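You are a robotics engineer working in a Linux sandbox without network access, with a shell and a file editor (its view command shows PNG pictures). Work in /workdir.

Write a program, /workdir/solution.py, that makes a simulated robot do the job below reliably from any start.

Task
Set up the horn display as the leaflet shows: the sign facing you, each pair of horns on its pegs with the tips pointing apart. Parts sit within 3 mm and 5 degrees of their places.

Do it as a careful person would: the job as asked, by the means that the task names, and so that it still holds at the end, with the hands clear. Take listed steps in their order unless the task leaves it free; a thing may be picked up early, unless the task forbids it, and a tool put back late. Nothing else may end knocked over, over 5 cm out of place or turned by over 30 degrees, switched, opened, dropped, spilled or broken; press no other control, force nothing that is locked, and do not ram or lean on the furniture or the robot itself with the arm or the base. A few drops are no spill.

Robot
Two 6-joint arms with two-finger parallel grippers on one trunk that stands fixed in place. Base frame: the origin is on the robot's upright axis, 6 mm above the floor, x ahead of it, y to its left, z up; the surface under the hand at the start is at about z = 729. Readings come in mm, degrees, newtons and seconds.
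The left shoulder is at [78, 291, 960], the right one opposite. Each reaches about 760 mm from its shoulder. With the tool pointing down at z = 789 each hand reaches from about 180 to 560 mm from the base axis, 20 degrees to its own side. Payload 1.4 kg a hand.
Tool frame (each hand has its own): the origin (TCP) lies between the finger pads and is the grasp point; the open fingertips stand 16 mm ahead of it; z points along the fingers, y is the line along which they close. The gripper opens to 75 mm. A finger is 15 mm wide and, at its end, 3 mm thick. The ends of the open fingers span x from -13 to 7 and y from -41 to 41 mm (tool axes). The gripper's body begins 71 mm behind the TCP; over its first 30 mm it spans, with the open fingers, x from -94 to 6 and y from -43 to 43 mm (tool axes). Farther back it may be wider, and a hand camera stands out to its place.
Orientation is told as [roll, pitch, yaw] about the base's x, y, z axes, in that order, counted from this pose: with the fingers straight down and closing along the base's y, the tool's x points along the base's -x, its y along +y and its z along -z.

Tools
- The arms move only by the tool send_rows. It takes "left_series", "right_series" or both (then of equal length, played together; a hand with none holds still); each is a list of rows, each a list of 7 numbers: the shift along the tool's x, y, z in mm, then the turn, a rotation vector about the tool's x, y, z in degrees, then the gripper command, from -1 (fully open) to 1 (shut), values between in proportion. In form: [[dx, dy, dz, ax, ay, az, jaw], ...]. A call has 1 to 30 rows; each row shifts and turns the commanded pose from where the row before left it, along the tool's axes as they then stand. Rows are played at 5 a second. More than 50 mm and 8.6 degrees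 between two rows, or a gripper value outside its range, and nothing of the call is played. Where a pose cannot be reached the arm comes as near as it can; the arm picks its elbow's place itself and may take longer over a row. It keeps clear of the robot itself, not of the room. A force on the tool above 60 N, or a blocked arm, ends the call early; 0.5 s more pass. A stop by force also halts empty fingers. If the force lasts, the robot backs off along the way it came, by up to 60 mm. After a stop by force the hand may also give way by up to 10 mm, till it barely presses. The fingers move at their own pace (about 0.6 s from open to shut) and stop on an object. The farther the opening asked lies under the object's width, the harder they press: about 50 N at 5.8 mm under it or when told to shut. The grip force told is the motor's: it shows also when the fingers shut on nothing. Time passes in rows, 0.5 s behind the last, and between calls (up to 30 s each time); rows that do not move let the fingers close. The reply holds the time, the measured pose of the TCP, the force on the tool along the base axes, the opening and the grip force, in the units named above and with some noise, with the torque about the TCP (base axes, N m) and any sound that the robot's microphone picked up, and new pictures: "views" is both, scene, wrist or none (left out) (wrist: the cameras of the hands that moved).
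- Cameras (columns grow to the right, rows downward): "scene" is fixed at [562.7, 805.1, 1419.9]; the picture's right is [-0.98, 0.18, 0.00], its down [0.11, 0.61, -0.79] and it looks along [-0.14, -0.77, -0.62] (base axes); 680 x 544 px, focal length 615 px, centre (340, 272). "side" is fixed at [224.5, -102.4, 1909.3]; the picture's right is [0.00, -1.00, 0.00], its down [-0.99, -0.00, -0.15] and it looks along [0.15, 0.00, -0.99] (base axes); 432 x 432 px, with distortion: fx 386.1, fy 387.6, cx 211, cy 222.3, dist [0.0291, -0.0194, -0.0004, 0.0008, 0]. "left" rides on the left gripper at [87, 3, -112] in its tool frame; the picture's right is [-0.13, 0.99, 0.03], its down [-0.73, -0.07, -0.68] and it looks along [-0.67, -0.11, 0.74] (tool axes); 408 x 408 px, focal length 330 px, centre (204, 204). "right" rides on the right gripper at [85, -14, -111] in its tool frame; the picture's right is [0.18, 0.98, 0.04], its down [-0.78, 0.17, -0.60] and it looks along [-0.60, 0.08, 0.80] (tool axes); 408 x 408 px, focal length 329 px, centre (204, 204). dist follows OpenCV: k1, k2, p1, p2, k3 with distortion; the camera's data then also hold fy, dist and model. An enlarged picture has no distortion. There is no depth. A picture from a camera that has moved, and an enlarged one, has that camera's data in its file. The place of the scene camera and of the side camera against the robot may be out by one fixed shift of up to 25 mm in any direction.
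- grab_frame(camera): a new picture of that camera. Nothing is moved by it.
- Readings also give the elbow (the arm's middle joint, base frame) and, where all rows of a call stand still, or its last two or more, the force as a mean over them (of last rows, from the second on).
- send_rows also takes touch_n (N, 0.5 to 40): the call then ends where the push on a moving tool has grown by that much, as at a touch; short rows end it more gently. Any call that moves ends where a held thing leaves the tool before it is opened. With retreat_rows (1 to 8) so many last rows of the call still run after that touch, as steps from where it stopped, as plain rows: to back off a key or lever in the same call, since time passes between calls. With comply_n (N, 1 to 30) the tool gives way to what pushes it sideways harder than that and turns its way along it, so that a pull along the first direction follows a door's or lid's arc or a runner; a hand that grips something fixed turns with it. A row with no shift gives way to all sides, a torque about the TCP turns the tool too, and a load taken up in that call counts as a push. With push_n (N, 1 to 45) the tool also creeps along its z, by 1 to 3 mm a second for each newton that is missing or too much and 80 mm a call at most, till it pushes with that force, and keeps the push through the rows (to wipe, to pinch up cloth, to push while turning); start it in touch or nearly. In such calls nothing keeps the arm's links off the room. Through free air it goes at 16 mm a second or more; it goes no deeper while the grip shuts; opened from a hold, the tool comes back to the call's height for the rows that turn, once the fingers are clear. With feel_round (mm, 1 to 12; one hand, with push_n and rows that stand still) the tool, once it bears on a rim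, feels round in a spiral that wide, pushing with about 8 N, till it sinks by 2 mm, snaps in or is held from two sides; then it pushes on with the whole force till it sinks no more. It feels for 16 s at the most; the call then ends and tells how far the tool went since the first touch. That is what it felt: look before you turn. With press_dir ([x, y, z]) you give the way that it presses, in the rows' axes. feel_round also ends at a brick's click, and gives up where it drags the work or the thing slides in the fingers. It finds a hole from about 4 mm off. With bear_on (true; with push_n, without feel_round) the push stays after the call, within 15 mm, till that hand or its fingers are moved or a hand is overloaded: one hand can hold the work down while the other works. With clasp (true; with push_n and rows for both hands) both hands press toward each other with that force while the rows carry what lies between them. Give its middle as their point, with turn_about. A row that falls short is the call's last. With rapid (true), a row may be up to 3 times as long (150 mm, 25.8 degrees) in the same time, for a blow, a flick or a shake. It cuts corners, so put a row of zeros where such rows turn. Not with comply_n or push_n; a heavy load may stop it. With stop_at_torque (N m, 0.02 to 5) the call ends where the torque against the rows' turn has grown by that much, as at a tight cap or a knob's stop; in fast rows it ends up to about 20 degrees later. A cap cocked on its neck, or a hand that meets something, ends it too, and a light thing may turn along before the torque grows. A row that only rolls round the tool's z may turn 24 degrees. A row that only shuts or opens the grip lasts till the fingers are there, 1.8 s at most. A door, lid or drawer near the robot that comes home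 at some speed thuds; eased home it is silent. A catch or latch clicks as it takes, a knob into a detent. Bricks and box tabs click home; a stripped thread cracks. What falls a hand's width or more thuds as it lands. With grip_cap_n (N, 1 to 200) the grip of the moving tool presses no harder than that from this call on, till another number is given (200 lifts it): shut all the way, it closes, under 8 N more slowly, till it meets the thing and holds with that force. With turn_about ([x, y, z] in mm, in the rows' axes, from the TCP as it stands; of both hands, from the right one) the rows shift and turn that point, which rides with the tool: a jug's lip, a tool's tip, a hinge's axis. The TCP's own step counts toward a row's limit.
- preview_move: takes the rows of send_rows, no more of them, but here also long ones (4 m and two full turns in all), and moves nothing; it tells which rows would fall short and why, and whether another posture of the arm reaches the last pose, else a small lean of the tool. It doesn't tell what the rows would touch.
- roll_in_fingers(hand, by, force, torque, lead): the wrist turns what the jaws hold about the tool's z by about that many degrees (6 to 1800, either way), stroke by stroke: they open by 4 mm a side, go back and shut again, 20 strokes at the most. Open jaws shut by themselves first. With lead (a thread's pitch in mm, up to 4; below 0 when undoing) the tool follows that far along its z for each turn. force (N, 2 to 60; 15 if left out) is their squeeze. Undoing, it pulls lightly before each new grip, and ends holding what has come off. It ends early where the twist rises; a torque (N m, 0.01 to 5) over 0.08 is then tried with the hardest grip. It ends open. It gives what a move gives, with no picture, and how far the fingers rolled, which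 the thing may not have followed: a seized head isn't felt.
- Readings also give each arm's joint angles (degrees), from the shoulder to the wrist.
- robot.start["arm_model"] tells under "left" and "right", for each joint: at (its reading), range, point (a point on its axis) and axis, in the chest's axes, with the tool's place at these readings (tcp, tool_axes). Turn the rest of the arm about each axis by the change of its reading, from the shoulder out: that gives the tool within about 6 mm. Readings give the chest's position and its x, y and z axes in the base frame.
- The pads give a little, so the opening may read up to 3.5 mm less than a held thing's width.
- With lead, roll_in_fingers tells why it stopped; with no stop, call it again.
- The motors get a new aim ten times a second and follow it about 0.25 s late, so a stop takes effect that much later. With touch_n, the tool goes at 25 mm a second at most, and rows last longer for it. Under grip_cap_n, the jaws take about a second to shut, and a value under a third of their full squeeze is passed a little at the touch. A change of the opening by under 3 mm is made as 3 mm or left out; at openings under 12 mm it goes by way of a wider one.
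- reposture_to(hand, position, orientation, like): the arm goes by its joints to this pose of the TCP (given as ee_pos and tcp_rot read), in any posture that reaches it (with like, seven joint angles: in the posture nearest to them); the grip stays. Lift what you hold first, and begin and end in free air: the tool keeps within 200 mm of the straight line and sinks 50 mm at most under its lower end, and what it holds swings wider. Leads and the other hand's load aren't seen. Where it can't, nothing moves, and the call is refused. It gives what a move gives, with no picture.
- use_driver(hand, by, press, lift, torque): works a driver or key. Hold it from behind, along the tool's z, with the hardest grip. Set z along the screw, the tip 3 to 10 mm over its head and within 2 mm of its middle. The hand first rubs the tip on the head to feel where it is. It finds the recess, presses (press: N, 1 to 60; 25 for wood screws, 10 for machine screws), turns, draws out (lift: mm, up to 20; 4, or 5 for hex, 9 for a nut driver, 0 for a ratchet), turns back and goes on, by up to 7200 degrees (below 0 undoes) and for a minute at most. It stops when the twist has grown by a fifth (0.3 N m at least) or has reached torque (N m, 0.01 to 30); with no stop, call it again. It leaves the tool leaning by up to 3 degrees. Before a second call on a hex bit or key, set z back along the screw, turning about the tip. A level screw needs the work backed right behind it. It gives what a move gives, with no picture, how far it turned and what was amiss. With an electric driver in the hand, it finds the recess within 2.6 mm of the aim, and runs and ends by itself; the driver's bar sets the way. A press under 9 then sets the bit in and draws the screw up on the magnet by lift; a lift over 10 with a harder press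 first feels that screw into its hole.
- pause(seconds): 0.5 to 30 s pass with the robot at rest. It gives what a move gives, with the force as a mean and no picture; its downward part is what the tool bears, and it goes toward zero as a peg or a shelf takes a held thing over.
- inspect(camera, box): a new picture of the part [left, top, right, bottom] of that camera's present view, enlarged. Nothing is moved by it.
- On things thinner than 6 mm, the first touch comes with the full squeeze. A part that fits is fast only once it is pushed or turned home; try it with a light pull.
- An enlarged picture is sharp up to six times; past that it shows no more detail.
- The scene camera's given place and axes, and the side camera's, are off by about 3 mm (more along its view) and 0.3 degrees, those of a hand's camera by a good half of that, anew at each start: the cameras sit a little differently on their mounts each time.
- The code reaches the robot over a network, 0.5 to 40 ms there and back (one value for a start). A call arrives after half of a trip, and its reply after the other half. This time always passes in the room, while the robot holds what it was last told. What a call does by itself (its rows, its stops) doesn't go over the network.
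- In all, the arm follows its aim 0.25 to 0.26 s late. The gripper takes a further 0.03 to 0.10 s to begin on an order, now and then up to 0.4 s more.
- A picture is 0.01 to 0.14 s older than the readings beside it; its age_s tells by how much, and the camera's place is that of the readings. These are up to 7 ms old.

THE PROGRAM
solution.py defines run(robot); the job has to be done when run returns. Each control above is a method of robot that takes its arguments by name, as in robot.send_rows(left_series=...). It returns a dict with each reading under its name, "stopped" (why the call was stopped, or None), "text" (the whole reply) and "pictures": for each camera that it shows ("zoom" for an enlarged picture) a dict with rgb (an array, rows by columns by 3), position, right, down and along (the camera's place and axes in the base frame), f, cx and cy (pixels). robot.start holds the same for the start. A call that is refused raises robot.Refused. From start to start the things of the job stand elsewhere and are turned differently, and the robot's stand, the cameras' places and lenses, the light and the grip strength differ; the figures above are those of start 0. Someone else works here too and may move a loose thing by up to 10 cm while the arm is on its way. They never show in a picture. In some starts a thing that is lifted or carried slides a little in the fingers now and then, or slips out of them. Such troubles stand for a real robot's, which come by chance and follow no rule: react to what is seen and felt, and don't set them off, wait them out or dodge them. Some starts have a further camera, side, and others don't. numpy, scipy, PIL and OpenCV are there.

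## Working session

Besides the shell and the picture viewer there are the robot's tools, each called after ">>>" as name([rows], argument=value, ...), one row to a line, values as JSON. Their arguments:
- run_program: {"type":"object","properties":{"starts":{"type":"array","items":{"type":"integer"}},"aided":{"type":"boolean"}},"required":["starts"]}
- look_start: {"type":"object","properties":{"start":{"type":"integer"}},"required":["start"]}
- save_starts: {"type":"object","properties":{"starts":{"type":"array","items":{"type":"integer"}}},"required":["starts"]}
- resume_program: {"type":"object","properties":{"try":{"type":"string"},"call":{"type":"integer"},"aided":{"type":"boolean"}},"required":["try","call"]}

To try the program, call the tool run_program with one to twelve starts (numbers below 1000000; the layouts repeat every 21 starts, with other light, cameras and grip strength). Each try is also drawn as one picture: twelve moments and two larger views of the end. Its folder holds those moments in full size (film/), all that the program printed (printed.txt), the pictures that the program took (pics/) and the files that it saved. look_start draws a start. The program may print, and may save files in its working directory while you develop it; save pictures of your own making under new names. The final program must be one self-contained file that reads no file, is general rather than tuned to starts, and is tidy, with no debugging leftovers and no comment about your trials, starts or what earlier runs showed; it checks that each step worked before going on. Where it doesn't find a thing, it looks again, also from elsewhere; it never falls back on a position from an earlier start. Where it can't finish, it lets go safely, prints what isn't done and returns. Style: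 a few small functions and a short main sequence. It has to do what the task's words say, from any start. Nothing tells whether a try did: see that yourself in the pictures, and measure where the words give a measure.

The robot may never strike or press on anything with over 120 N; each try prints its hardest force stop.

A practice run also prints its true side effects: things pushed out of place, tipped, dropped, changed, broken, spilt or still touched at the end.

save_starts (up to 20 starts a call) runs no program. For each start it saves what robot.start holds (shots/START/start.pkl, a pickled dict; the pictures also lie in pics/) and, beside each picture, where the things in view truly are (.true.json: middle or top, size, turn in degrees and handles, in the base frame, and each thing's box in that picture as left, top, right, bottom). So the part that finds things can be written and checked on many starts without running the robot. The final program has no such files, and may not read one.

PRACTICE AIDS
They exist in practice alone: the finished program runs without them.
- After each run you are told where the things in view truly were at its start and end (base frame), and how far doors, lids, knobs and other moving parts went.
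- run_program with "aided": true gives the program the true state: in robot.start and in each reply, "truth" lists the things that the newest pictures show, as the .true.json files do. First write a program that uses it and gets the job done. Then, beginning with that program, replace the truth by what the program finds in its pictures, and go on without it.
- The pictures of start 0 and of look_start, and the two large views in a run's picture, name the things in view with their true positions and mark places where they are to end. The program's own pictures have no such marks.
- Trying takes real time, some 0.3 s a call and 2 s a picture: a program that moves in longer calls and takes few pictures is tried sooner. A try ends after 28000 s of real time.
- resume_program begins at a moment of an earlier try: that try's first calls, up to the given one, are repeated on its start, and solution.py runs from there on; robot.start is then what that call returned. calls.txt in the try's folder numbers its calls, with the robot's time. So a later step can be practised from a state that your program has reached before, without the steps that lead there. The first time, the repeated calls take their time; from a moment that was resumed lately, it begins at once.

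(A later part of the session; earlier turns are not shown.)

>>> run_program(starts=[136,137,139,140,142,143,145,147,148,150,151,153], aided=false)

```text
start 136: the program ran to its end; ended at 1878 s after 1569 calls; force stops 0; side effects: none; picture: runs/031_start136/film.png
truly, at the start (base frame, mm): stepped side middle [561.0, 257.0, 837.0], turned 101.0 degrees; peg shelf middle [363.0, 213.0, 773.0], turned 99.0 degrees; stepped side middle [635.0, -133.0, 837.0], turned 101.0 degrees; peg shelf middle [438.0, -140.0, 773.0], turned 101.0 degrees; stall sign middle [463.0, 37.0, 792.0], turned 101.0 degrees; black stall horn middle [307.0, 417.0, 789.0], turned 100.0 degrees; black stall horn middle [475.0, -328.0, 789.0], turned -125.0 degrees; gold stall horn middle [736.0, -295.0, 789.0], turned -48.0 degrees; gold stall horn middle [679.0, -330.0, 789.0], turned 69.0 degrees; blue stall horn middle [441.0, 369.0, 789.0], turned 63.0 degrees; blue stall horn middle [604.0, 449.0, 789.0], turned 106.0 degrees; green stall horn middle [658.0, 331.0, 778.0], turned 28.0 degrees; green stall horn middle [436.0, 290.0, 789.0], turned -15.0 degrees; white stall horn middle [551.0, -359.0, 789.0], turned 126.0 degrees; white stall horn middle [421.0, 426.0, 789.0], turned 171.0 degrees; red stall horn middle [531.0, -183.0, 789.0], turned 26.0 degrees
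truly, at the end (base frame, mm): stepped side middle [640.0, -63.0, 842.0], turned -79.0 degrees; peg shelf middle [573.0, 58.0, 821.0], turned 101.0 degrees; stepped side middle [591.0, 195.0, 842.0], turned -79.0 degrees; peg shelf middle [628.0, 69.0, 866.0], turned 101.0 degrees; stall sign middle [669.0, 75.0, 927.0], turned -79.0 degrees; black stall horn middle [610.0, 158.0, 898.0], turned 14.0 degrees; black stall horn middle [622.0, 100.0, 898.0], turned -169.0 degrees; gold stall horn middle [634.0, 37.0, 898.0], turned 10.0 degrees; gold stall horn middle [646.0, -21.0, 898.0], turned -170.0 degrees; blue stall horn middle [567.0, 90.0, 853.0], turned -172.0 degrees; blue stall horn middle [556.0, 148.0, 853.0], turned 12.0 degrees; green stall horn middle [580.0, 27.0, 853.0], turned 9.0 degrees; green stall horn middle [590.0, -31.0, 853.0], turned -168.0 degrees; white stall horn middle [513.0, 79.0, 809.0], turned -168.0 degrees; white stall horn middle [503.0, 137.0, 809.0], turned 9.0 degrees; red stall horn middle [526.0, 17.0, 809.0], turned 10.0 degrees
At the upper shelf: the shelf is not where it should be.
At the upper shelf: the shelf has slid in the fingers.
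The display is set up.
calls 1569 real 2926 cpu 303 MB 233

start 137: the program ran to its end; ended at 1640 s after 1388 calls; force stops 0; side effects: none; picture: runs/031_start137/film.png
truly, at the start (base frame, mm): stepped side middle [554.0, 44.0, 830.0], turned 80.0 degrees; peg shelf middle [361.0, 50.0, 768.0], turned 81.0 degrees; stepped side middle [485.0, -339.0, 830.0], turned 80.0 degrees; peg shelf middle [287.0, -283.0, 768.0], turned 83.0 degrees; stall sign middle [387.0, -123.0, 786.0], turned 80.0 degrees; black stall horn middle [504.0, -538.0, 783.0], turned -171.0 degrees; black stall horn middle [512.0, 200.0, 783.0], turned -85.0 degrees; red stall horn middle [547.0, -439.0, 783.0], turned 166.0 degrees; red stall horn middle [352.0, -316.0, 783.0], turned 160.0 degrees; blue stall horn middle [592.0, 222.0, 783.0], turned -44.0 degrees; blue stall horn middle [636.0, 105.0, 783.0], turned -18.0 degrees; green stall horn middle [768.0, 176.0, 750.0], turned 150.0 degrees; green stall horn middle [602.0, 278.0, 772.0], turned -52.0 degrees; white stall horn middle [426.0, -566.0, 772.0], turned 179.0 degrees; white stall horn middle [338.0, -397.0, 783.0], turned 10.0 degrees; gold stall horn middle [424.0, 226.0, 783.0], turned -53.0 degrees
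truly, at the end (base frame, mm): stepped side middle [560.0, -24.0, 835.0], turned -100.0 degrees; peg shelf middle [495.0, -143.0, 815.0], turned 80.0 degrees; stepped side middle [514.0, -277.0, 835.0], turned -100.0 degrees; peg shelf middle [549.0, -152.0, 858.0], turned 80.0 degrees; stall sign middle [590.0, -159.0, 919.0], turned -100.0 degrees; black stall horn middle [555.0, -122.0, 890.0], turned 169.0 degrees; black stall horn middle [565.0, -64.0, 890.0], turned -11.0 degrees; red stall horn middle [533.0, -240.0, 890.0], turned 168.0 degrees; red stall horn middle [544.0, -183.0, 890.0], turned -10.0 degrees; blue stall horn middle [511.0, -54.0, 846.0], turned -10.0 degrees; blue stall horn middle [501.0, -112.0, 846.0], turned 169.0 degrees; green stall horn middle [490.0, -173.0, 846.0], turned -9.0 degrees; green stall horn middle [479.0, -230.0, 846.0], turned 171.0 degrees; white stall horn middle [448.0, -102.0, 802.0], turned 169.0 degrees; white stall horn middle [459.0, -45.0, 802.0], turned -13.0 degrees; gold stall horn middle [437.0, -164.0, 802.0], turned -10.0 degrees
At the left green horn: the left arm was stopped (out of reach).
The display is set up.
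calls 1388 real 2624 cpu 308 MB 362

start 139: the program ran to its end; ended at 1655 s after 1397 calls; force stops 0; side effects: none; picture: runs/031_start139/film.png
truly, at the start (base frame, mm): stepped side middle [480.0, 92.0, 826.0], turned 87.0 degrees; peg shelf middle [296.0, 73.0, 767.0], turned 87.0 degrees; stepped side middle [463.0, -279.0, 826.0], turned 87.0 degrees; peg shelf middle [294.0, -240.0, 767.0], turned 88.0 degrees; stall sign middle [343.0, -87.0, 784.0], turned 87.0 degrees; black stall horn middle [533.0, 332.0, 771.0], turned -126.0 degrees; black stall horn middle [484.0, 218.0, 781.0], turned -133.0 degrees; blue stall horn middle [376.0, 130.0, 781.0], turned -91.0 degrees; blue stall horn middle [378.0, -369.0, 781.0], turned 48.0 degrees; red stall horn middle [435.0, -449.0, 781.0], turned -174.0 degrees; red stall horn middle [442.0, -323.0, 781.0], turned -178.0 degrees; green stall horn middle [276.0, 395.0, 750.0], turned -100.0 degrees; green stall horn middle [569.0, 183.0, 781.0], turned 103.0 degrees; white stall horn middle [282.0, -493.0, 771.0], turned -78.0 degrees; white stall horn middle [549.0, -573.0, 750.0], turned 120.0 degrees; gold stall horn middle [381.0, 380.0, 750.0], turned -136.0 degrees
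truly, at the end (base frame, mm): stepped side middle [494.0, 29.0, 831.0], turned -93.0 degrees; peg shelf middle [448.0, -92.0, 811.0], turned 87.0 degrees; stepped side middle [483.0, -216.0, 831.0], turned -93.0 degrees; peg shelf middle [500.0, -94.0, 853.0], turned 87.0 degrees; stall sign middle [539.0, -96.0, 911.0], turned -93.0 degrees; black stall horn middle [502.0, -65.0, 883.0], turned -180.0 degrees; black stall horn middle [503.0, -9.0, 883.0], turned 1.0 degrees; blue stall horn middle [496.0, -180.0, 883.0], turned 177.0 degrees; blue stall horn middle [499.0, -124.0, 883.0], turned -4.0 degrees; red stall horn middle [452.0, -7.0, 841.0], turned -2.0 degrees; red stall horn middle [450.0, -63.0, 841.0], turned 178.0 degrees; green stall horn middle [447.0, -122.0, 841.0], turned -6.0 degrees; green stall horn middle [444.0, -178.0, 841.0], turned 178.0 degrees; white stall horn middle [401.0, -5.0, 800.0], turned -4.0 degrees; white stall horn middle [398.0, -60.0, 800.0], turned 177.0 degrees; gold stall horn middle [395.0, -120.0, 800.0], turned -4.0 degrees
At the right white horn: something is in the way of the right hand.
At the left gold horn: the horn is not where it should be.
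The display is set up.
calls 1397 real 2663 cpu 308 MB 371

start 140: the program ran to its end; ended at 2127 s after 1868 calls; force stops 0; side effects: none; picture: runs/031_start140/film.png
truly, at the start (base frame, mm): stepped side middle [550.0, 170.0, 823.0], turned 90.0 degrees; peg shelf middle [345.0, 155.0, 759.0], turned 93.0 degrees; stepped side middle [568.0, -199.0, 823.0], turned 92.0 degrees; peg shelf middle [357.0, -168.0, 759.0], turned 98.0 degrees; stall sign middle [422.0, -5.0, 778.0], turned 92.0 degrees; black stall horn middle [734.0, 387.0, 741.0], turned 1.0 degrees; black stall horn middle [346.0, 374.0, 774.0], turned -41.0 degrees; gold stall horn middle [387.0, -385.0, 774.0], turned -87.0 degrees; gold stall horn middle [497.0, -407.0, 774.0], turned 64.0 degrees; red stall horn middle [561.0, 253.0, 774.0], turned 171.0 degrees; red stall horn middle [484.0, 390.0, 774.0], turned 72.0 degrees; green stall horn middle [521.0, -361.0, 774.0], turned -140.0 degrees; green stall horn middle [588.0, -313.0, 774.0], turned 134.0 degrees; white stall horn middle [612.0, 361.0, 774.0], turned -75.0 degrees; white stall horn middle [452.0, -238.0, 774.0], turned 84.0 degrees; blue stall horn middle [728.0, -389.0, 741.0], turned -109.0 degrees
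truly, at the end (base frame, mm): stepped side middle [574.0, 134.0, 828.0], turned -88.0 degrees; peg shelf middle [591.0, 2.0, 852.0], turned 92.0 degrees; stepped side middle [583.0, -129.0, 828.0], turned -88.0 degrees; peg shelf middle [536.0, 2.0, 807.0], turned 92.0 degrees; stall sign middle [633.0, 3.0, 913.0], turned -88.0 degrees; black stall horn middle [590.0, 34.0, 884.0], turned -178.0 degrees; black stall horn middle [588.0, 94.0, 884.0], turned 2.0 degrees; gold stall horn middle [594.0, -89.0, 884.0], turned -177.0 degrees; gold stall horn middle [592.0, -29.0, 884.0], turned 4.0 degrees; red stall horn middle [535.0, 33.0, 839.0], turned -178.0 degrees; red stall horn middle [533.0, 94.0, 839.0], turned 2.0 degrees; green stall horn middle [538.0, -30.0, 839.0], turned 1.0 degrees; green stall horn middle [539.0, -89.0, 839.0], turned -178.0 degrees; white stall horn middle [477.0, 90.0, 794.0], turned 2.0 degrees; white stall horn middle [479.0, 31.0, 794.0], turned -178.0 degrees; blue stall horn middle [482.0, -33.0, 794.0], turned 1.0 degrees
At the right side: the side has slid in the fingers.
At the left black horn: the horn is not where it should be.
At the left black horn: the horn has slid in the fingers.
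At the right blue horn: the left arm was stopped (stopped in row 20 (left hand): the held thing left the tool; the commanded pose is now the measured one).
At the right blue horn: the right arm was stopped (stopped in row 4 (right hand): the held thing left the tool; the commanded pose is now the measured one).
At the right white horn: the right arm was stopped (stopped in row 4 (right hand): the held thing left the tool; the commanded pose is now the measured one).
At the left blue horn: the right arm was stopped (out of reach).
At the left blue horn: the right arm was stopped (stopped in row 4 (right hand): the held thing left the tool; the commanded pose is now the measured one).
The display is set up.
calls 1868 real 3149 cpu 377 MB 363

start 142: the program ran to its end; ended at 1542 s after 1327 calls; force stops 0; side effects: none; picture: runs/031_start142/film.png
truly, at the start (base frame, mm): stepped side middle [452.0, 164.0, 817.0], turned 101.0 degrees; peg shelf middle [262.0, 139.0, 754.0], turned 95.0 degrees; stepped side middle [484.0, -204.0, 817.0], turned 95.0 degrees; peg shelf middle [290.0, -192.0, 754.0], turned 95.0 degrees; stall sign middle [333.0, -21.0, 773.0], turned 95.0 degrees; black stall horn middle [517.0, 427.0, 758.0], turned -158.0 degrees; black stall horn middle [567.0, -380.0, 769.0], turned 136.0 degrees; blue stall horn middle [246.0, 352.0, 769.0], turned 104.0 degrees; blue stall horn middle [375.0, 379.0, 769.0], turned -156.0 degrees; red stall horn middle [580.0, -280.0, 769.0], turned 109.0 degrees; red stall horn middle [409.0, -378.0, 769.0], turned 60.0 degrees; green stall horn middle [477.0, -254.0, 769.0], turned 163.0 degrees; green stall horn middle [300.0, -412.0, 769.0], turned 31.0 degrees; white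 stall horn middle [388.0, -416.0, 769.0], turned 23.0 degrees; white stall horn middle [451.0, 326.0, 769.0], turned -106.0 degrees; gold stall horn middle [594.0, 338.0, 737.0], turned 55.0 degrees
truly, at the end (base frame, mm): stepped side middle [474.0, 120.0, 822.0], turned -85.0 degrees; peg shelf middle [497.0, -7.0, 845.0], turned 95.0 degrees; stepped side middle [496.0, -137.0, 822.0], turned -85.0 degrees; peg shelf middle [443.0, -12.0, 801.0], turned 95.0 degrees; stall sign middle [539.0, -4.0, 906.0], turned -85.0 degrees; black stall horn middle [490.0, 82.0, 877.0], turned 4.0 degrees; black stall horn middle [494.0, 24.0, 877.0], turned -175.0 degrees; blue stall horn middle [500.0, -38.0, 877.0], turned 5.0 degrees; blue stall horn middle [505.0, -97.0, 877.0], turned -173.0 degrees; red stall horn middle [440.0, 19.0, 833.0], turned -175.0 degrees; red stall horn middle [435.0, 77.0, 833.0], turned 6.0 degrees; green stall horn middle [450.0, -102.0, 833.0], turned -176.0 degrees; green stall horn middle [446.0, -43.0, 833.0], turned 6.0 degrees; white stall horn middle [381.0, 74.0, 789.0], turned 5.0 degrees; white stall horn middle [387.0, 15.0, 789.0], turned -175.0 degrees; gold stall horn middle [392.0, -47.0, 789.0], turned 4.0 degrees
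The display is set up.
calls 1327 real 2502 cpu 311 MB 370

start 143: the program ran to its end; ended at 1546 s after 1347 calls; force stops 0; side effects: none; picture: runs/031_start143/film.png
truly, at the start (base frame, mm): stepped side middle [513.0, 75.0, 818.0], turned 80.0 degrees; peg shelf middle [325.0, 79.0, 757.0], turned 80.0 degrees; stepped side middle [455.0, -278.0, 818.0], turned 85.0 degrees; peg shelf middle [270.0, -238.0, 757.0], turned 80.0 degrees; stall sign middle [351.0, -89.0, 775.0], turned 80.0 degrees; black stall horn middle [316.0, -351.0, 772.0], turned 115.0 degrees; black stall horn middle [492.0, -376.0, 772.0], turned 109.0 degrees; gold stall horn middle [224.0, -456.0, 772.0], turned 152.0 degrees; gold stall horn middle [283.0, -476.0, 772.0], turned -5.0 degrees; red stall horn middle [393.0, -379.0, 772.0], turned -143.0 degrees; red stall horn middle [427.0, 279.0, 772.0], turned -81.0 degrees; green stall horn middle [438.0, -459.0, 772.0], turned -21.0 degrees; green stall horn middle [646.0, 199.0, 761.0], turned 91.0 degrees; white stall horn middle [480.0, 210.0, 772.0], turned -133.0 degrees; white stall horn middle [334.0, 259.0, 772.0], turned -157.0 degrees; blue stall horn middle [561.0, 113.0, 772.0], turned 14.0 degrees
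truly, at the end (base frame, mm): stepped side middle [519.0, 9.0, 822.0], turned -100.0 degrees; peg shelf middle [457.0, -106.0, 803.0], turned 80.0 degrees; stepped side middle [476.0, -237.0, 822.0], turned -100.0 degrees; peg shelf middle [510.0, -115.0, 845.0], turned 80.0 degrees; stall sign middle [549.0, -122.0, 904.0], turned -100.0 degrees; black stall horn middle [524.0, -29.0, 876.0], turned -10.0 degrees; black stall horn middle [515.0, -85.0, 876.0], turned 173.0 degrees; gold stall horn middle [505.0, -145.0, 876.0], turned -11.0 degrees; gold stall horn middle [495.0, -201.0, 876.0], turned 172.0 degrees; red stall horn middle [462.0, -76.0, 833.0], turned 171.0 degrees; red stall horn middle [472.0, -20.0, 833.0], turned -11.0 degrees; green stall horn middle [442.0, -192.0, 833.0], turned 171.0 degrees; green stall horn middle [452.0, -136.0, 833.0], turned -10.0 degrees; white stall horn middle [411.0, -68.0, 791.0], turned 170.0 degrees; white stall horn middle [420.0, -13.0, 791.0], turned -9.0 degrees; blue stall horn middle [401.0, -128.0, 791.0], turned -12.0 degrees
At the right white horn: the horn is not where it should be.
The display is set up.
calls 1347 real 2494 cpu 301 MB 350

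start 145: the program ran to its end; ended at 1798 s after 1520 calls; force stops 0; side effects: none; picture: runs/031_start145/film.png
truly, at the start (base frame, mm): stepped side middle [544.0, 156.0, 827.0], turned 89.0 degrees; peg shelf middle [355.0, 129.0, 765.0], turned 89.0 degrees; stepped side middle [540.0, -229.0, 827.0], turned 89.0 degrees; peg shelf middle [333.0, -189.0, 765.0], turned 88.0 degrees; stall sign middle [409.0, -35.0, 783.0], turned 89.0 degrees; black stall horn middle [620.0, 314.0, 780.0], turned -176.0 degrees; black stall horn middle [461.0, -429.0, 780.0], turned -15.0 degrees; blue stall horn middle [460.0, 205.0, 780.0], turned -37.0 degrees; blue stall horn middle [414.0, 401.0, 769.0], turned -27.0 degrees; red stall horn middle [383.0, -460.0, 769.0], turned 42.0 degrees; red stall horn middle [528.0, 283.0, 780.0], turned -17.0 degrees; green stall horn middle [589.0, 201.0, 780.0], turned 102.0 degrees; green stall horn middle [496.0, -308.0, 780.0], turned 63.0 degrees; white stall horn middle [435.0, -305.0, 780.0], turned 45.0 degrees; white stall horn middle [619.0, -436.0, 780.0], turned 159.0 degrees; gold stall horn middle [548.0, 358.0, 780.0], turned 165.0 degrees
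truly, at the end (base frame, mm): stepped side middle [558.0, -163.0, 831.0], turned -90.0 degrees; peg shelf middle [571.0, -36.0, 854.0], turned 90.0 degrees; stepped side middle [560.0, 91.0, 831.0], turned -90.0 degrees; peg shelf middle [518.0, -36.0, 811.0], turned 90.0 degrees; stall sign middle [612.0, -36.0, 914.0], turned -90.0 degrees; black stall horn middle [571.0, -5.0, 886.0], turned -179.0 degrees; black stall horn middle [572.0, 53.0, 886.0], turned -2.0 degrees; blue stall horn middle [571.0, -124.0, 886.0], turned 179.0 degrees; blue stall horn middle [571.0, -66.0, 886.0], turned 0.0 degrees; red stall horn middle [518.0, -6.0, 842.0], turned 180.0 degrees; red stall horn middle [518.0, 52.0, 842.0], turned -1.0 degrees; green stall horn middle [517.0, -124.0, 842.0], turned 180.0 degrees; green stall horn middle [518.0, -67.0, 842.0], turned 0.0 degrees; white stall horn middle [465.0, 53.0, 799.0], turned -1.0 degrees; white stall horn middle [464.0, -5.0, 799.0], turned 180.0 degrees; gold stall horn middle [464.0, -66.0, 799.0], turned -2.0 degrees
At the upper shelf: the left arm was stopped (stopped in row 3 (left hand): the held thing left the tool; the commanded pose is now the measured one).
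At the upper shelf: the shelf has slipped out of the fingers.
At the right blue horn: the left arm was stopped (stopped in row 8 (left hand): the held thing left the tool; the commanded pose is now the measured one).
At the right black horn: the horn is not where it should be.
The display is set up.
calls 1520 real 3112 cpu 543 MB 778

start 147: the program ran to its end; ended at 1991 s after 1673 calls; force stops 0; side effects: none; picture: runs/031_start147/film.png
truly, at the start (base frame, mm): stepped side middle [581.0, 57.0, 823.0], turned 83.0 degrees; peg shelf middle [382.0, 53.0, 759.0], turned -97.0 degrees; stepped side middle [529.0, -338.0, 823.0], turned 83.0 degrees; peg shelf middle [338.0, -283.0, 759.0], turned 83.0 degrees; stall sign middle [418.0, -123.0, 778.0], turned 83.0 degrees; black stall horn middle [613.0, 270.0, 774.0], turned 154.0 degrees; black stall horn middle [479.0, 203.0, 774.0], turned -156.0 degrees; red stall horn middle [625.0, 124.0, 774.0], turned -162.0 degrees; red stall horn middle [467.0, -536.0, 774.0], turned -13.0 degrees; gold stall horn middle [509.0, 377.0, 741.0], turned -161.0 degrees; gold stall horn middle [571.0, 123.0, 774.0], turned -146.0 degrees; green stall horn middle [532.0, -513.0, 774.0], turned 92.0 degrees; green stall horn middle [415.0, -316.0, 774.0], turned -17.0 degrees; white stall horn middle [358.0, -515.0, 774.0], turned 61.0 degrees; white stall horn middle [667.0, -594.0, 741.0], turned 86.0 degrees; blue stall horn middle [678.0, 232.0, 774.0], turned 124.0 degrees
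truly, at the end (base frame, mm): stepped side middle [590.0, -12.0, 827.0], turned -97.0 degrees; peg shelf middle [530.0, -136.0, 807.0], turned -98.0 degrees; stepped side middle [556.0, -273.0, 827.0], turned -97.0 degrees; peg shelf middle [585.0, -144.0, 851.0], turned 83.0 degrees; stall sign middle [627.0, -149.0, 913.0], turned -97.0 degrees; black stall horn middle [590.0, -112.0, 884.0], turned 172.0 degrees; black stall horn middle [597.0, -53.0, 884.0], turned -8.0 degrees; red stall horn middle [581.0, -176.0, 884.0], turned -9.0 degrees; red stall horn middle [573.0, -235.0, 884.0], turned 171.0 degrees; gold stall horn middle [535.0, -105.0, 839.0], turned 174.0 degrees; gold stall horn middle [543.0, -45.0, 839.0], turned -9.0 degrees; green stall horn middle [518.0, -227.0, 839.0], turned 172.0 degrees; green stall horn middle [526.0, -168.0, 839.0], turned -9.0 degrees; white stall horn middle [487.0, -39.0, 794.0], turned -6.0 degrees; white stall horn middle [478.0, -98.0, 794.0], turned 171.0 degrees; blue stall horn middle [471.0, -162.0, 794.0], turned -7.0 degrees
The display is set up.
calls 1673 real 3060 cpu 346 MB 372

start 148: the program ran to its end; ended at 1718 s after 1435 calls; force stops 0; side effects: none; picture: runs/031_start148/film.png
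truly, at the start (base frame, mm): stepped side middle [600.0, 113.0, 818.0], turned 88.0 degrees; peg shelf middle [378.0, 122.0, 759.0], turned 99.0 degrees; stepped side middle [560.0, -238.0, 818.0], turned 86.0 degrees; peg shelf middle [380.0, -199.0, 759.0], turned -94.0 degrees; stall sign middle [444.0, -45.0, 777.0], turned 86.0 degrees; black stall horn middle [674.0, 352.0, 763.0], turned -151.0 degrees; black stall horn middle [580.0, 283.0, 773.0], turned -138.0 degrees; red stall horn middle [583.0, -442.0, 773.0], turned -134.0 degrees; red stall horn middle [639.0, 270.0, 773.0], turned 68.0 degrees; gold stall horn middle [472.0, 253.0, 773.0], turned 83.0 degrees; gold stall horn middle [448.0, -476.0, 763.0], turned -5.0 degrees; green stall horn middle [471.0, -327.0, 773.0], turned 74.0 degrees; green stall horn middle [610.0, 366.0, 763.0], turned -103.0 degrees; white stall horn middle [556.0, -382.0, 773.0], turned -72.0 degrees; white stall horn middle [349.0, -403.0, 773.0], turned -119.0 degrees; blue stall horn middle [504.0, -453.0, 763.0], turned -53.0 degrees
truly, at the end (base frame, mm): stepped side middle [596.0, 67.0, 823.0], turned -94.0 degrees; peg shelf middle [547.0, -51.0, 803.0], turned 86.0 degrees; stepped side middle [578.0, -176.0, 823.0], turned -94.0 degrees; peg shelf middle [598.0, -55.0, 845.0], turned -94.0 degrees; stall sign middle [638.0, -58.0, 902.0], turned -94.0 degrees; black stall horn middle [600.0, -25.0, 875.0], turned 177.0 degrees; black stall horn middle [604.0, 30.0, 875.0], turned -3.0 degrees; red stall horn middle [592.0, -140.0, 875.0], turned 174.0 degrees; red stall horn middle [596.0, -84.0, 875.0], turned -3.0 degrees; gold stall horn middle [553.0, 34.0, 833.0], turned -3.0 degrees; gold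 stall horn middle [549.0, -21.0, 833.0], turned 178.0 degrees; green stall horn middle [545.0, -80.0, 833.0], turned -4.0 degrees; green stall horn middle [541.0, -136.0, 833.0], turned 178.0 degrees; white stall horn middle [502.0, 37.0, 792.0], turned -5.0 degrees; white stall horn middle [498.0, -19.0, 792.0], turned 173.0 degrees; blue stall horn middle [494.0, -78.0, 792.0], turned -4.0 degrees
The display is set up.
calls 1435 real 2690 cpu 274 MB 222

start 150: the program ran to its end; ended at 1804 s after 1579 calls; force stops 0; side effects: none; picture: runs/031_start150/film.png
truly, at the start (base frame, mm): stepped side middle [490.0, 98.0, 829.0], turned 90.0 degrees; peg shelf middle [295.0, 69.0, 767.0], turned 82.0 degrees; stepped side middle [428.0, -291.0, 829.0], turned 79.0 degrees; peg shelf middle [250.0, -257.0, 767.0], turned 82.0 degrees; stall sign middle [346.0, -84.0, 785.0], turned 82.0 degrees; black stall horn middle [365.0, 106.0, 782.0], turned 81.0 degrees; black stall horn middle [533.0, 178.0, 782.0], turned -60.0 degrees; red stall horn middle [340.0, -502.0, 782.0], turned -104.0 degrees; red stall horn middle [564.0, 297.0, 771.0], turned -143.0 degrees; gold stall horn middle [506.0, -415.0, 782.0], turned -141.0 degrees; gold stall horn middle [476.0, -488.0, 782.0], turned -73.0 degrees; green stall horn middle [317.0, -355.0, 782.0], turned -92.0 degrees; green stall horn middle [384.0, -341.0, 782.0], turned -107.0 degrees; white stall horn middle [486.0, 248.0, 782.0], turned 173.0 degrees; white stall horn middle [440.0, 185.0, 782.0], turned 173.0 degrees; blue stall horn middle [258.0, -573.0, 750.0], turned -162.0 degrees
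truly, at the end (base frame, mm): stepped side middle [496.0, 5.0, 834.0], turned -98.0 degrees; peg shelf middle [437.0, -117.0, 814.0], turned 82.0 degrees; stepped side middle [461.0, -249.0, 834.0], turned -98.0 degrees; peg shelf middle [491.0, -124.0, 857.0], turned 82.0 degrees; stall sign middle [531.0, -129.0, 917.0], turned -98.0 degrees; black stall horn middle [495.0, -93.0, 889.0], turned 172.0 degrees; black stall horn middle [503.0, -35.0, 889.0], turned -8.0 degrees; red stall horn middle [479.0, -212.0, 889.0], turned 172.0 degrees; red stall horn middle [486.0, -154.0, 889.0], turned -6.0 degrees; gold stall horn middle [441.0, -86.0, 845.0], turned 172.0 degrees; gold stall horn middle [449.0, -28.0, 845.0], turned -9.0 degrees; green stall horn middle [425.0, -205.0, 845.0], turned 172.0 degrees; green stall horn middle [434.0, -147.0, 845.0], turned -10.0 degrees; white stall horn middle [388.0, -79.0, 801.0], turned 174.0 degrees; white stall horn middle [396.0, -21.0, 801.0], turned -9.0 degrees; blue stall horn middle [380.0, -140.0, 801.0], turned -7.0 degrees
At the lower shelf: the place for the shelf is not where it should be.
At the right gold horn: the right arm was stopped (stopped in row 6 (right hand): the held thing left the tool; the commanded pose is now the measured one).
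At the left blue horn: the right arm was stopped (stopped in row 1 (left hand): the held thing left the tool; the commanded pose is now the measured one).
At the left blue horn: the horn has slid in the fingers.
The display is set up.
calls 1579 real 2748 cpu 345 MB 364

start 151: the program ran to its end; ended at 1504 s after 1247 calls; force stops 0; side effects: none; picture: runs/031_start151/film.png
truly, at the start (base frame, mm): stepped side middle [513.0, 120.0, 825.0], turned 81.0 degrees; peg shelf middle [328.0, 121.0, 765.0], turned 81.0 degrees; stepped side middle [454.0, -247.0, 825.0], turned 81.0 degrees; peg shelf middle [278.0, -190.0, 765.0], turned 81.0 degrees; stall sign middle [356.0, -43.0, 783.0], turned 81.0 degrees; black stall horn middle [456.0, 330.0, 780.0], turned 67.0 degrees; black stall horn middle [532.0, 189.0, 780.0], turned 72.0 degrees; blue stall horn middle [290.0, -464.0, 769.0], turned 134.0 degrees; blue stall horn middle [542.0, 343.0, 769.0], turned 90.0 degrees; red stall horn middle [329.0, -350.0, 780.0], turned -117.0 degrees; red stall horn middle [481.0, -438.0, 780.0], turned -125.0 degrees; green stall horn middle [353.0, -285.0, 780.0], turned -153.0 degrees; green stall horn middle [413.0, 259.0, 780.0], turned 126.0 degrees; white stall horn middle [360.0, 311.0, 780.0], turned 1.0 degrees; white stall horn middle [445.0, 208.0, 780.0], turned 143.0 degrees; gold stall horn middle [512.0, -345.0, 780.0], turned 62.0 degrees
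truly, at the end (base frame, mm): stepped side middle [520.0, 55.0, 829.0], turned -99.0 degrees; peg shelf middle [460.0, -59.0, 810.0], turned 81.0 degrees; stepped side middle [480.0, -187.0, 829.0], turned -99.0 degrees; peg shelf middle [512.0, -68.0, 852.0], turned 81.0 degrees; stall sign middle [551.0, -74.0, 909.0], turned -99.0 degrees; black stall horn middle [526.0, 17.0, 882.0], turned -10.0 degrees; black stall horn middle [517.0, -38.0, 882.0], turned 170.0 degrees; blue stall horn middle [499.0, -152.0, 882.0], turned 170.0 degrees; blue stall horn middle [508.0, -97.0, 882.0], turned -9.0 degrees; red stall horn middle [465.0, -30.0, 840.0], turned 169.0 degrees; red stall horn middle [474.0, 25.0, 840.0], turned -9.0 degrees; green stall horn middle [447.0, -143.0, 840.0], turned 169.0 degrees; green stall horn middle [455.0, -88.0, 840.0], turned -8.0 degrees; white stall horn middle [423.0, 33.0, 798.0], turned -8.0 degrees; white stall horn middle [414.0, -23.0, 798.0], turned 169.0 degrees; gold stall horn middle [405.0, -81.0, 798.0], turned -10.0 degrees
At the upper shelf: the right arm was stopped (stopped in row 5 (right hand): the held thing left the tool; the commanded pose is now the measured one).
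The display is set up.
calls 1247 real 2556 cpu 350 MB 729

start 153: the program ran to its end; ended at 1765 s after 1512 calls; force stops 0; side effects: none; picture: runs/031_start153/film.png
truly, at the start (base frame, mm): stepped side middle [601.0, 69.0, 833.0], turned 80.0 degrees; peg shelf middle [389.0, 65.0, 771.0], turned 78.0 degrees; stepped side middle [534.0, -316.0, 833.0], turned 80.0 degrees; peg shelf middle [342.0, -243.0, 771.0], turned 80.0 degrees; stall sign middle [434.0, -101.0, 789.0], turned 80.0 degrees; black stall horn middle [551.0, 213.0, 786.0], turned -56.0 degrees; black stall horn middle [516.0, -509.0, 786.0], turned 65.0 degrees; blue stall horn middle [469.0, -370.0, 786.0], turned 157.0 degrees; blue stall horn middle [637.0, 231.0, 786.0], turned -144.0 degrees; red stall horn middle [667.0, 118.0, 786.0], turned -174.0 degrees; red stall horn middle [705.0, 255.0, 786.0], turned 152.0 degrees; green stall horn middle [323.0, -456.0, 786.0], turned 135.0 degrees; green stall horn middle [450.0, 399.0, 753.0], turned -90.0 degrees; white stall horn middle [578.0, -431.0, 786.0], turned -152.0 degrees; white stall horn middle [393.0, -328.0, 786.0], turned 39.0 degrees; gold stall horn middle [441.0, 273.0, 786.0], turned 14.0 degrees
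truly, at the end (base frame, mm): stepped side middle [607.0, 1.0, 838.0], turned -100.0 degrees; peg shelf middle [543.0, -119.0, 817.0], turned 80.0 degrees; stepped side middle [562.0, -253.0, 838.0], turned -100.0 degrees; peg shelf middle [596.0, -128.0, 861.0], turned -100.0 degrees; stall sign middle [638.0, -135.0, 922.0], turned -100.0 degrees; black stall horn middle [612.0, -39.0, 893.0], turned -9.0 degrees; black stall horn middle [602.0, -97.0, 893.0], turned 170.0 degrees; blue stall horn middle [581.0, -216.0, 893.0], turned 171.0 degrees; blue stall horn middle [591.0, -159.0, 893.0], turned -11.0 degrees; red stall horn middle [548.0, -88.0, 849.0], turned 170.0 degrees; red stall horn middle [559.0, -30.0, 849.0], turned -10.0 degrees; green stall horn middle [527.0, -207.0, 849.0], turned 171.0 degrees; green stall horn middle [537.0, -149.0, 849.0], turned -10.0 degrees; white stall horn middle [495.0, -80.0, 805.0], turned 170.0 degrees; white stall horn middle [505.0, -21.0, 805.0], turned -11.0 degrees; gold stall horn middle [484.0, -141.0, 805.0], turned -9.0 degrees
At the left green horn: something is in the way of the left hand.
The display is set up.
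calls 1512 real 2767 cpu 319 MB 372
```

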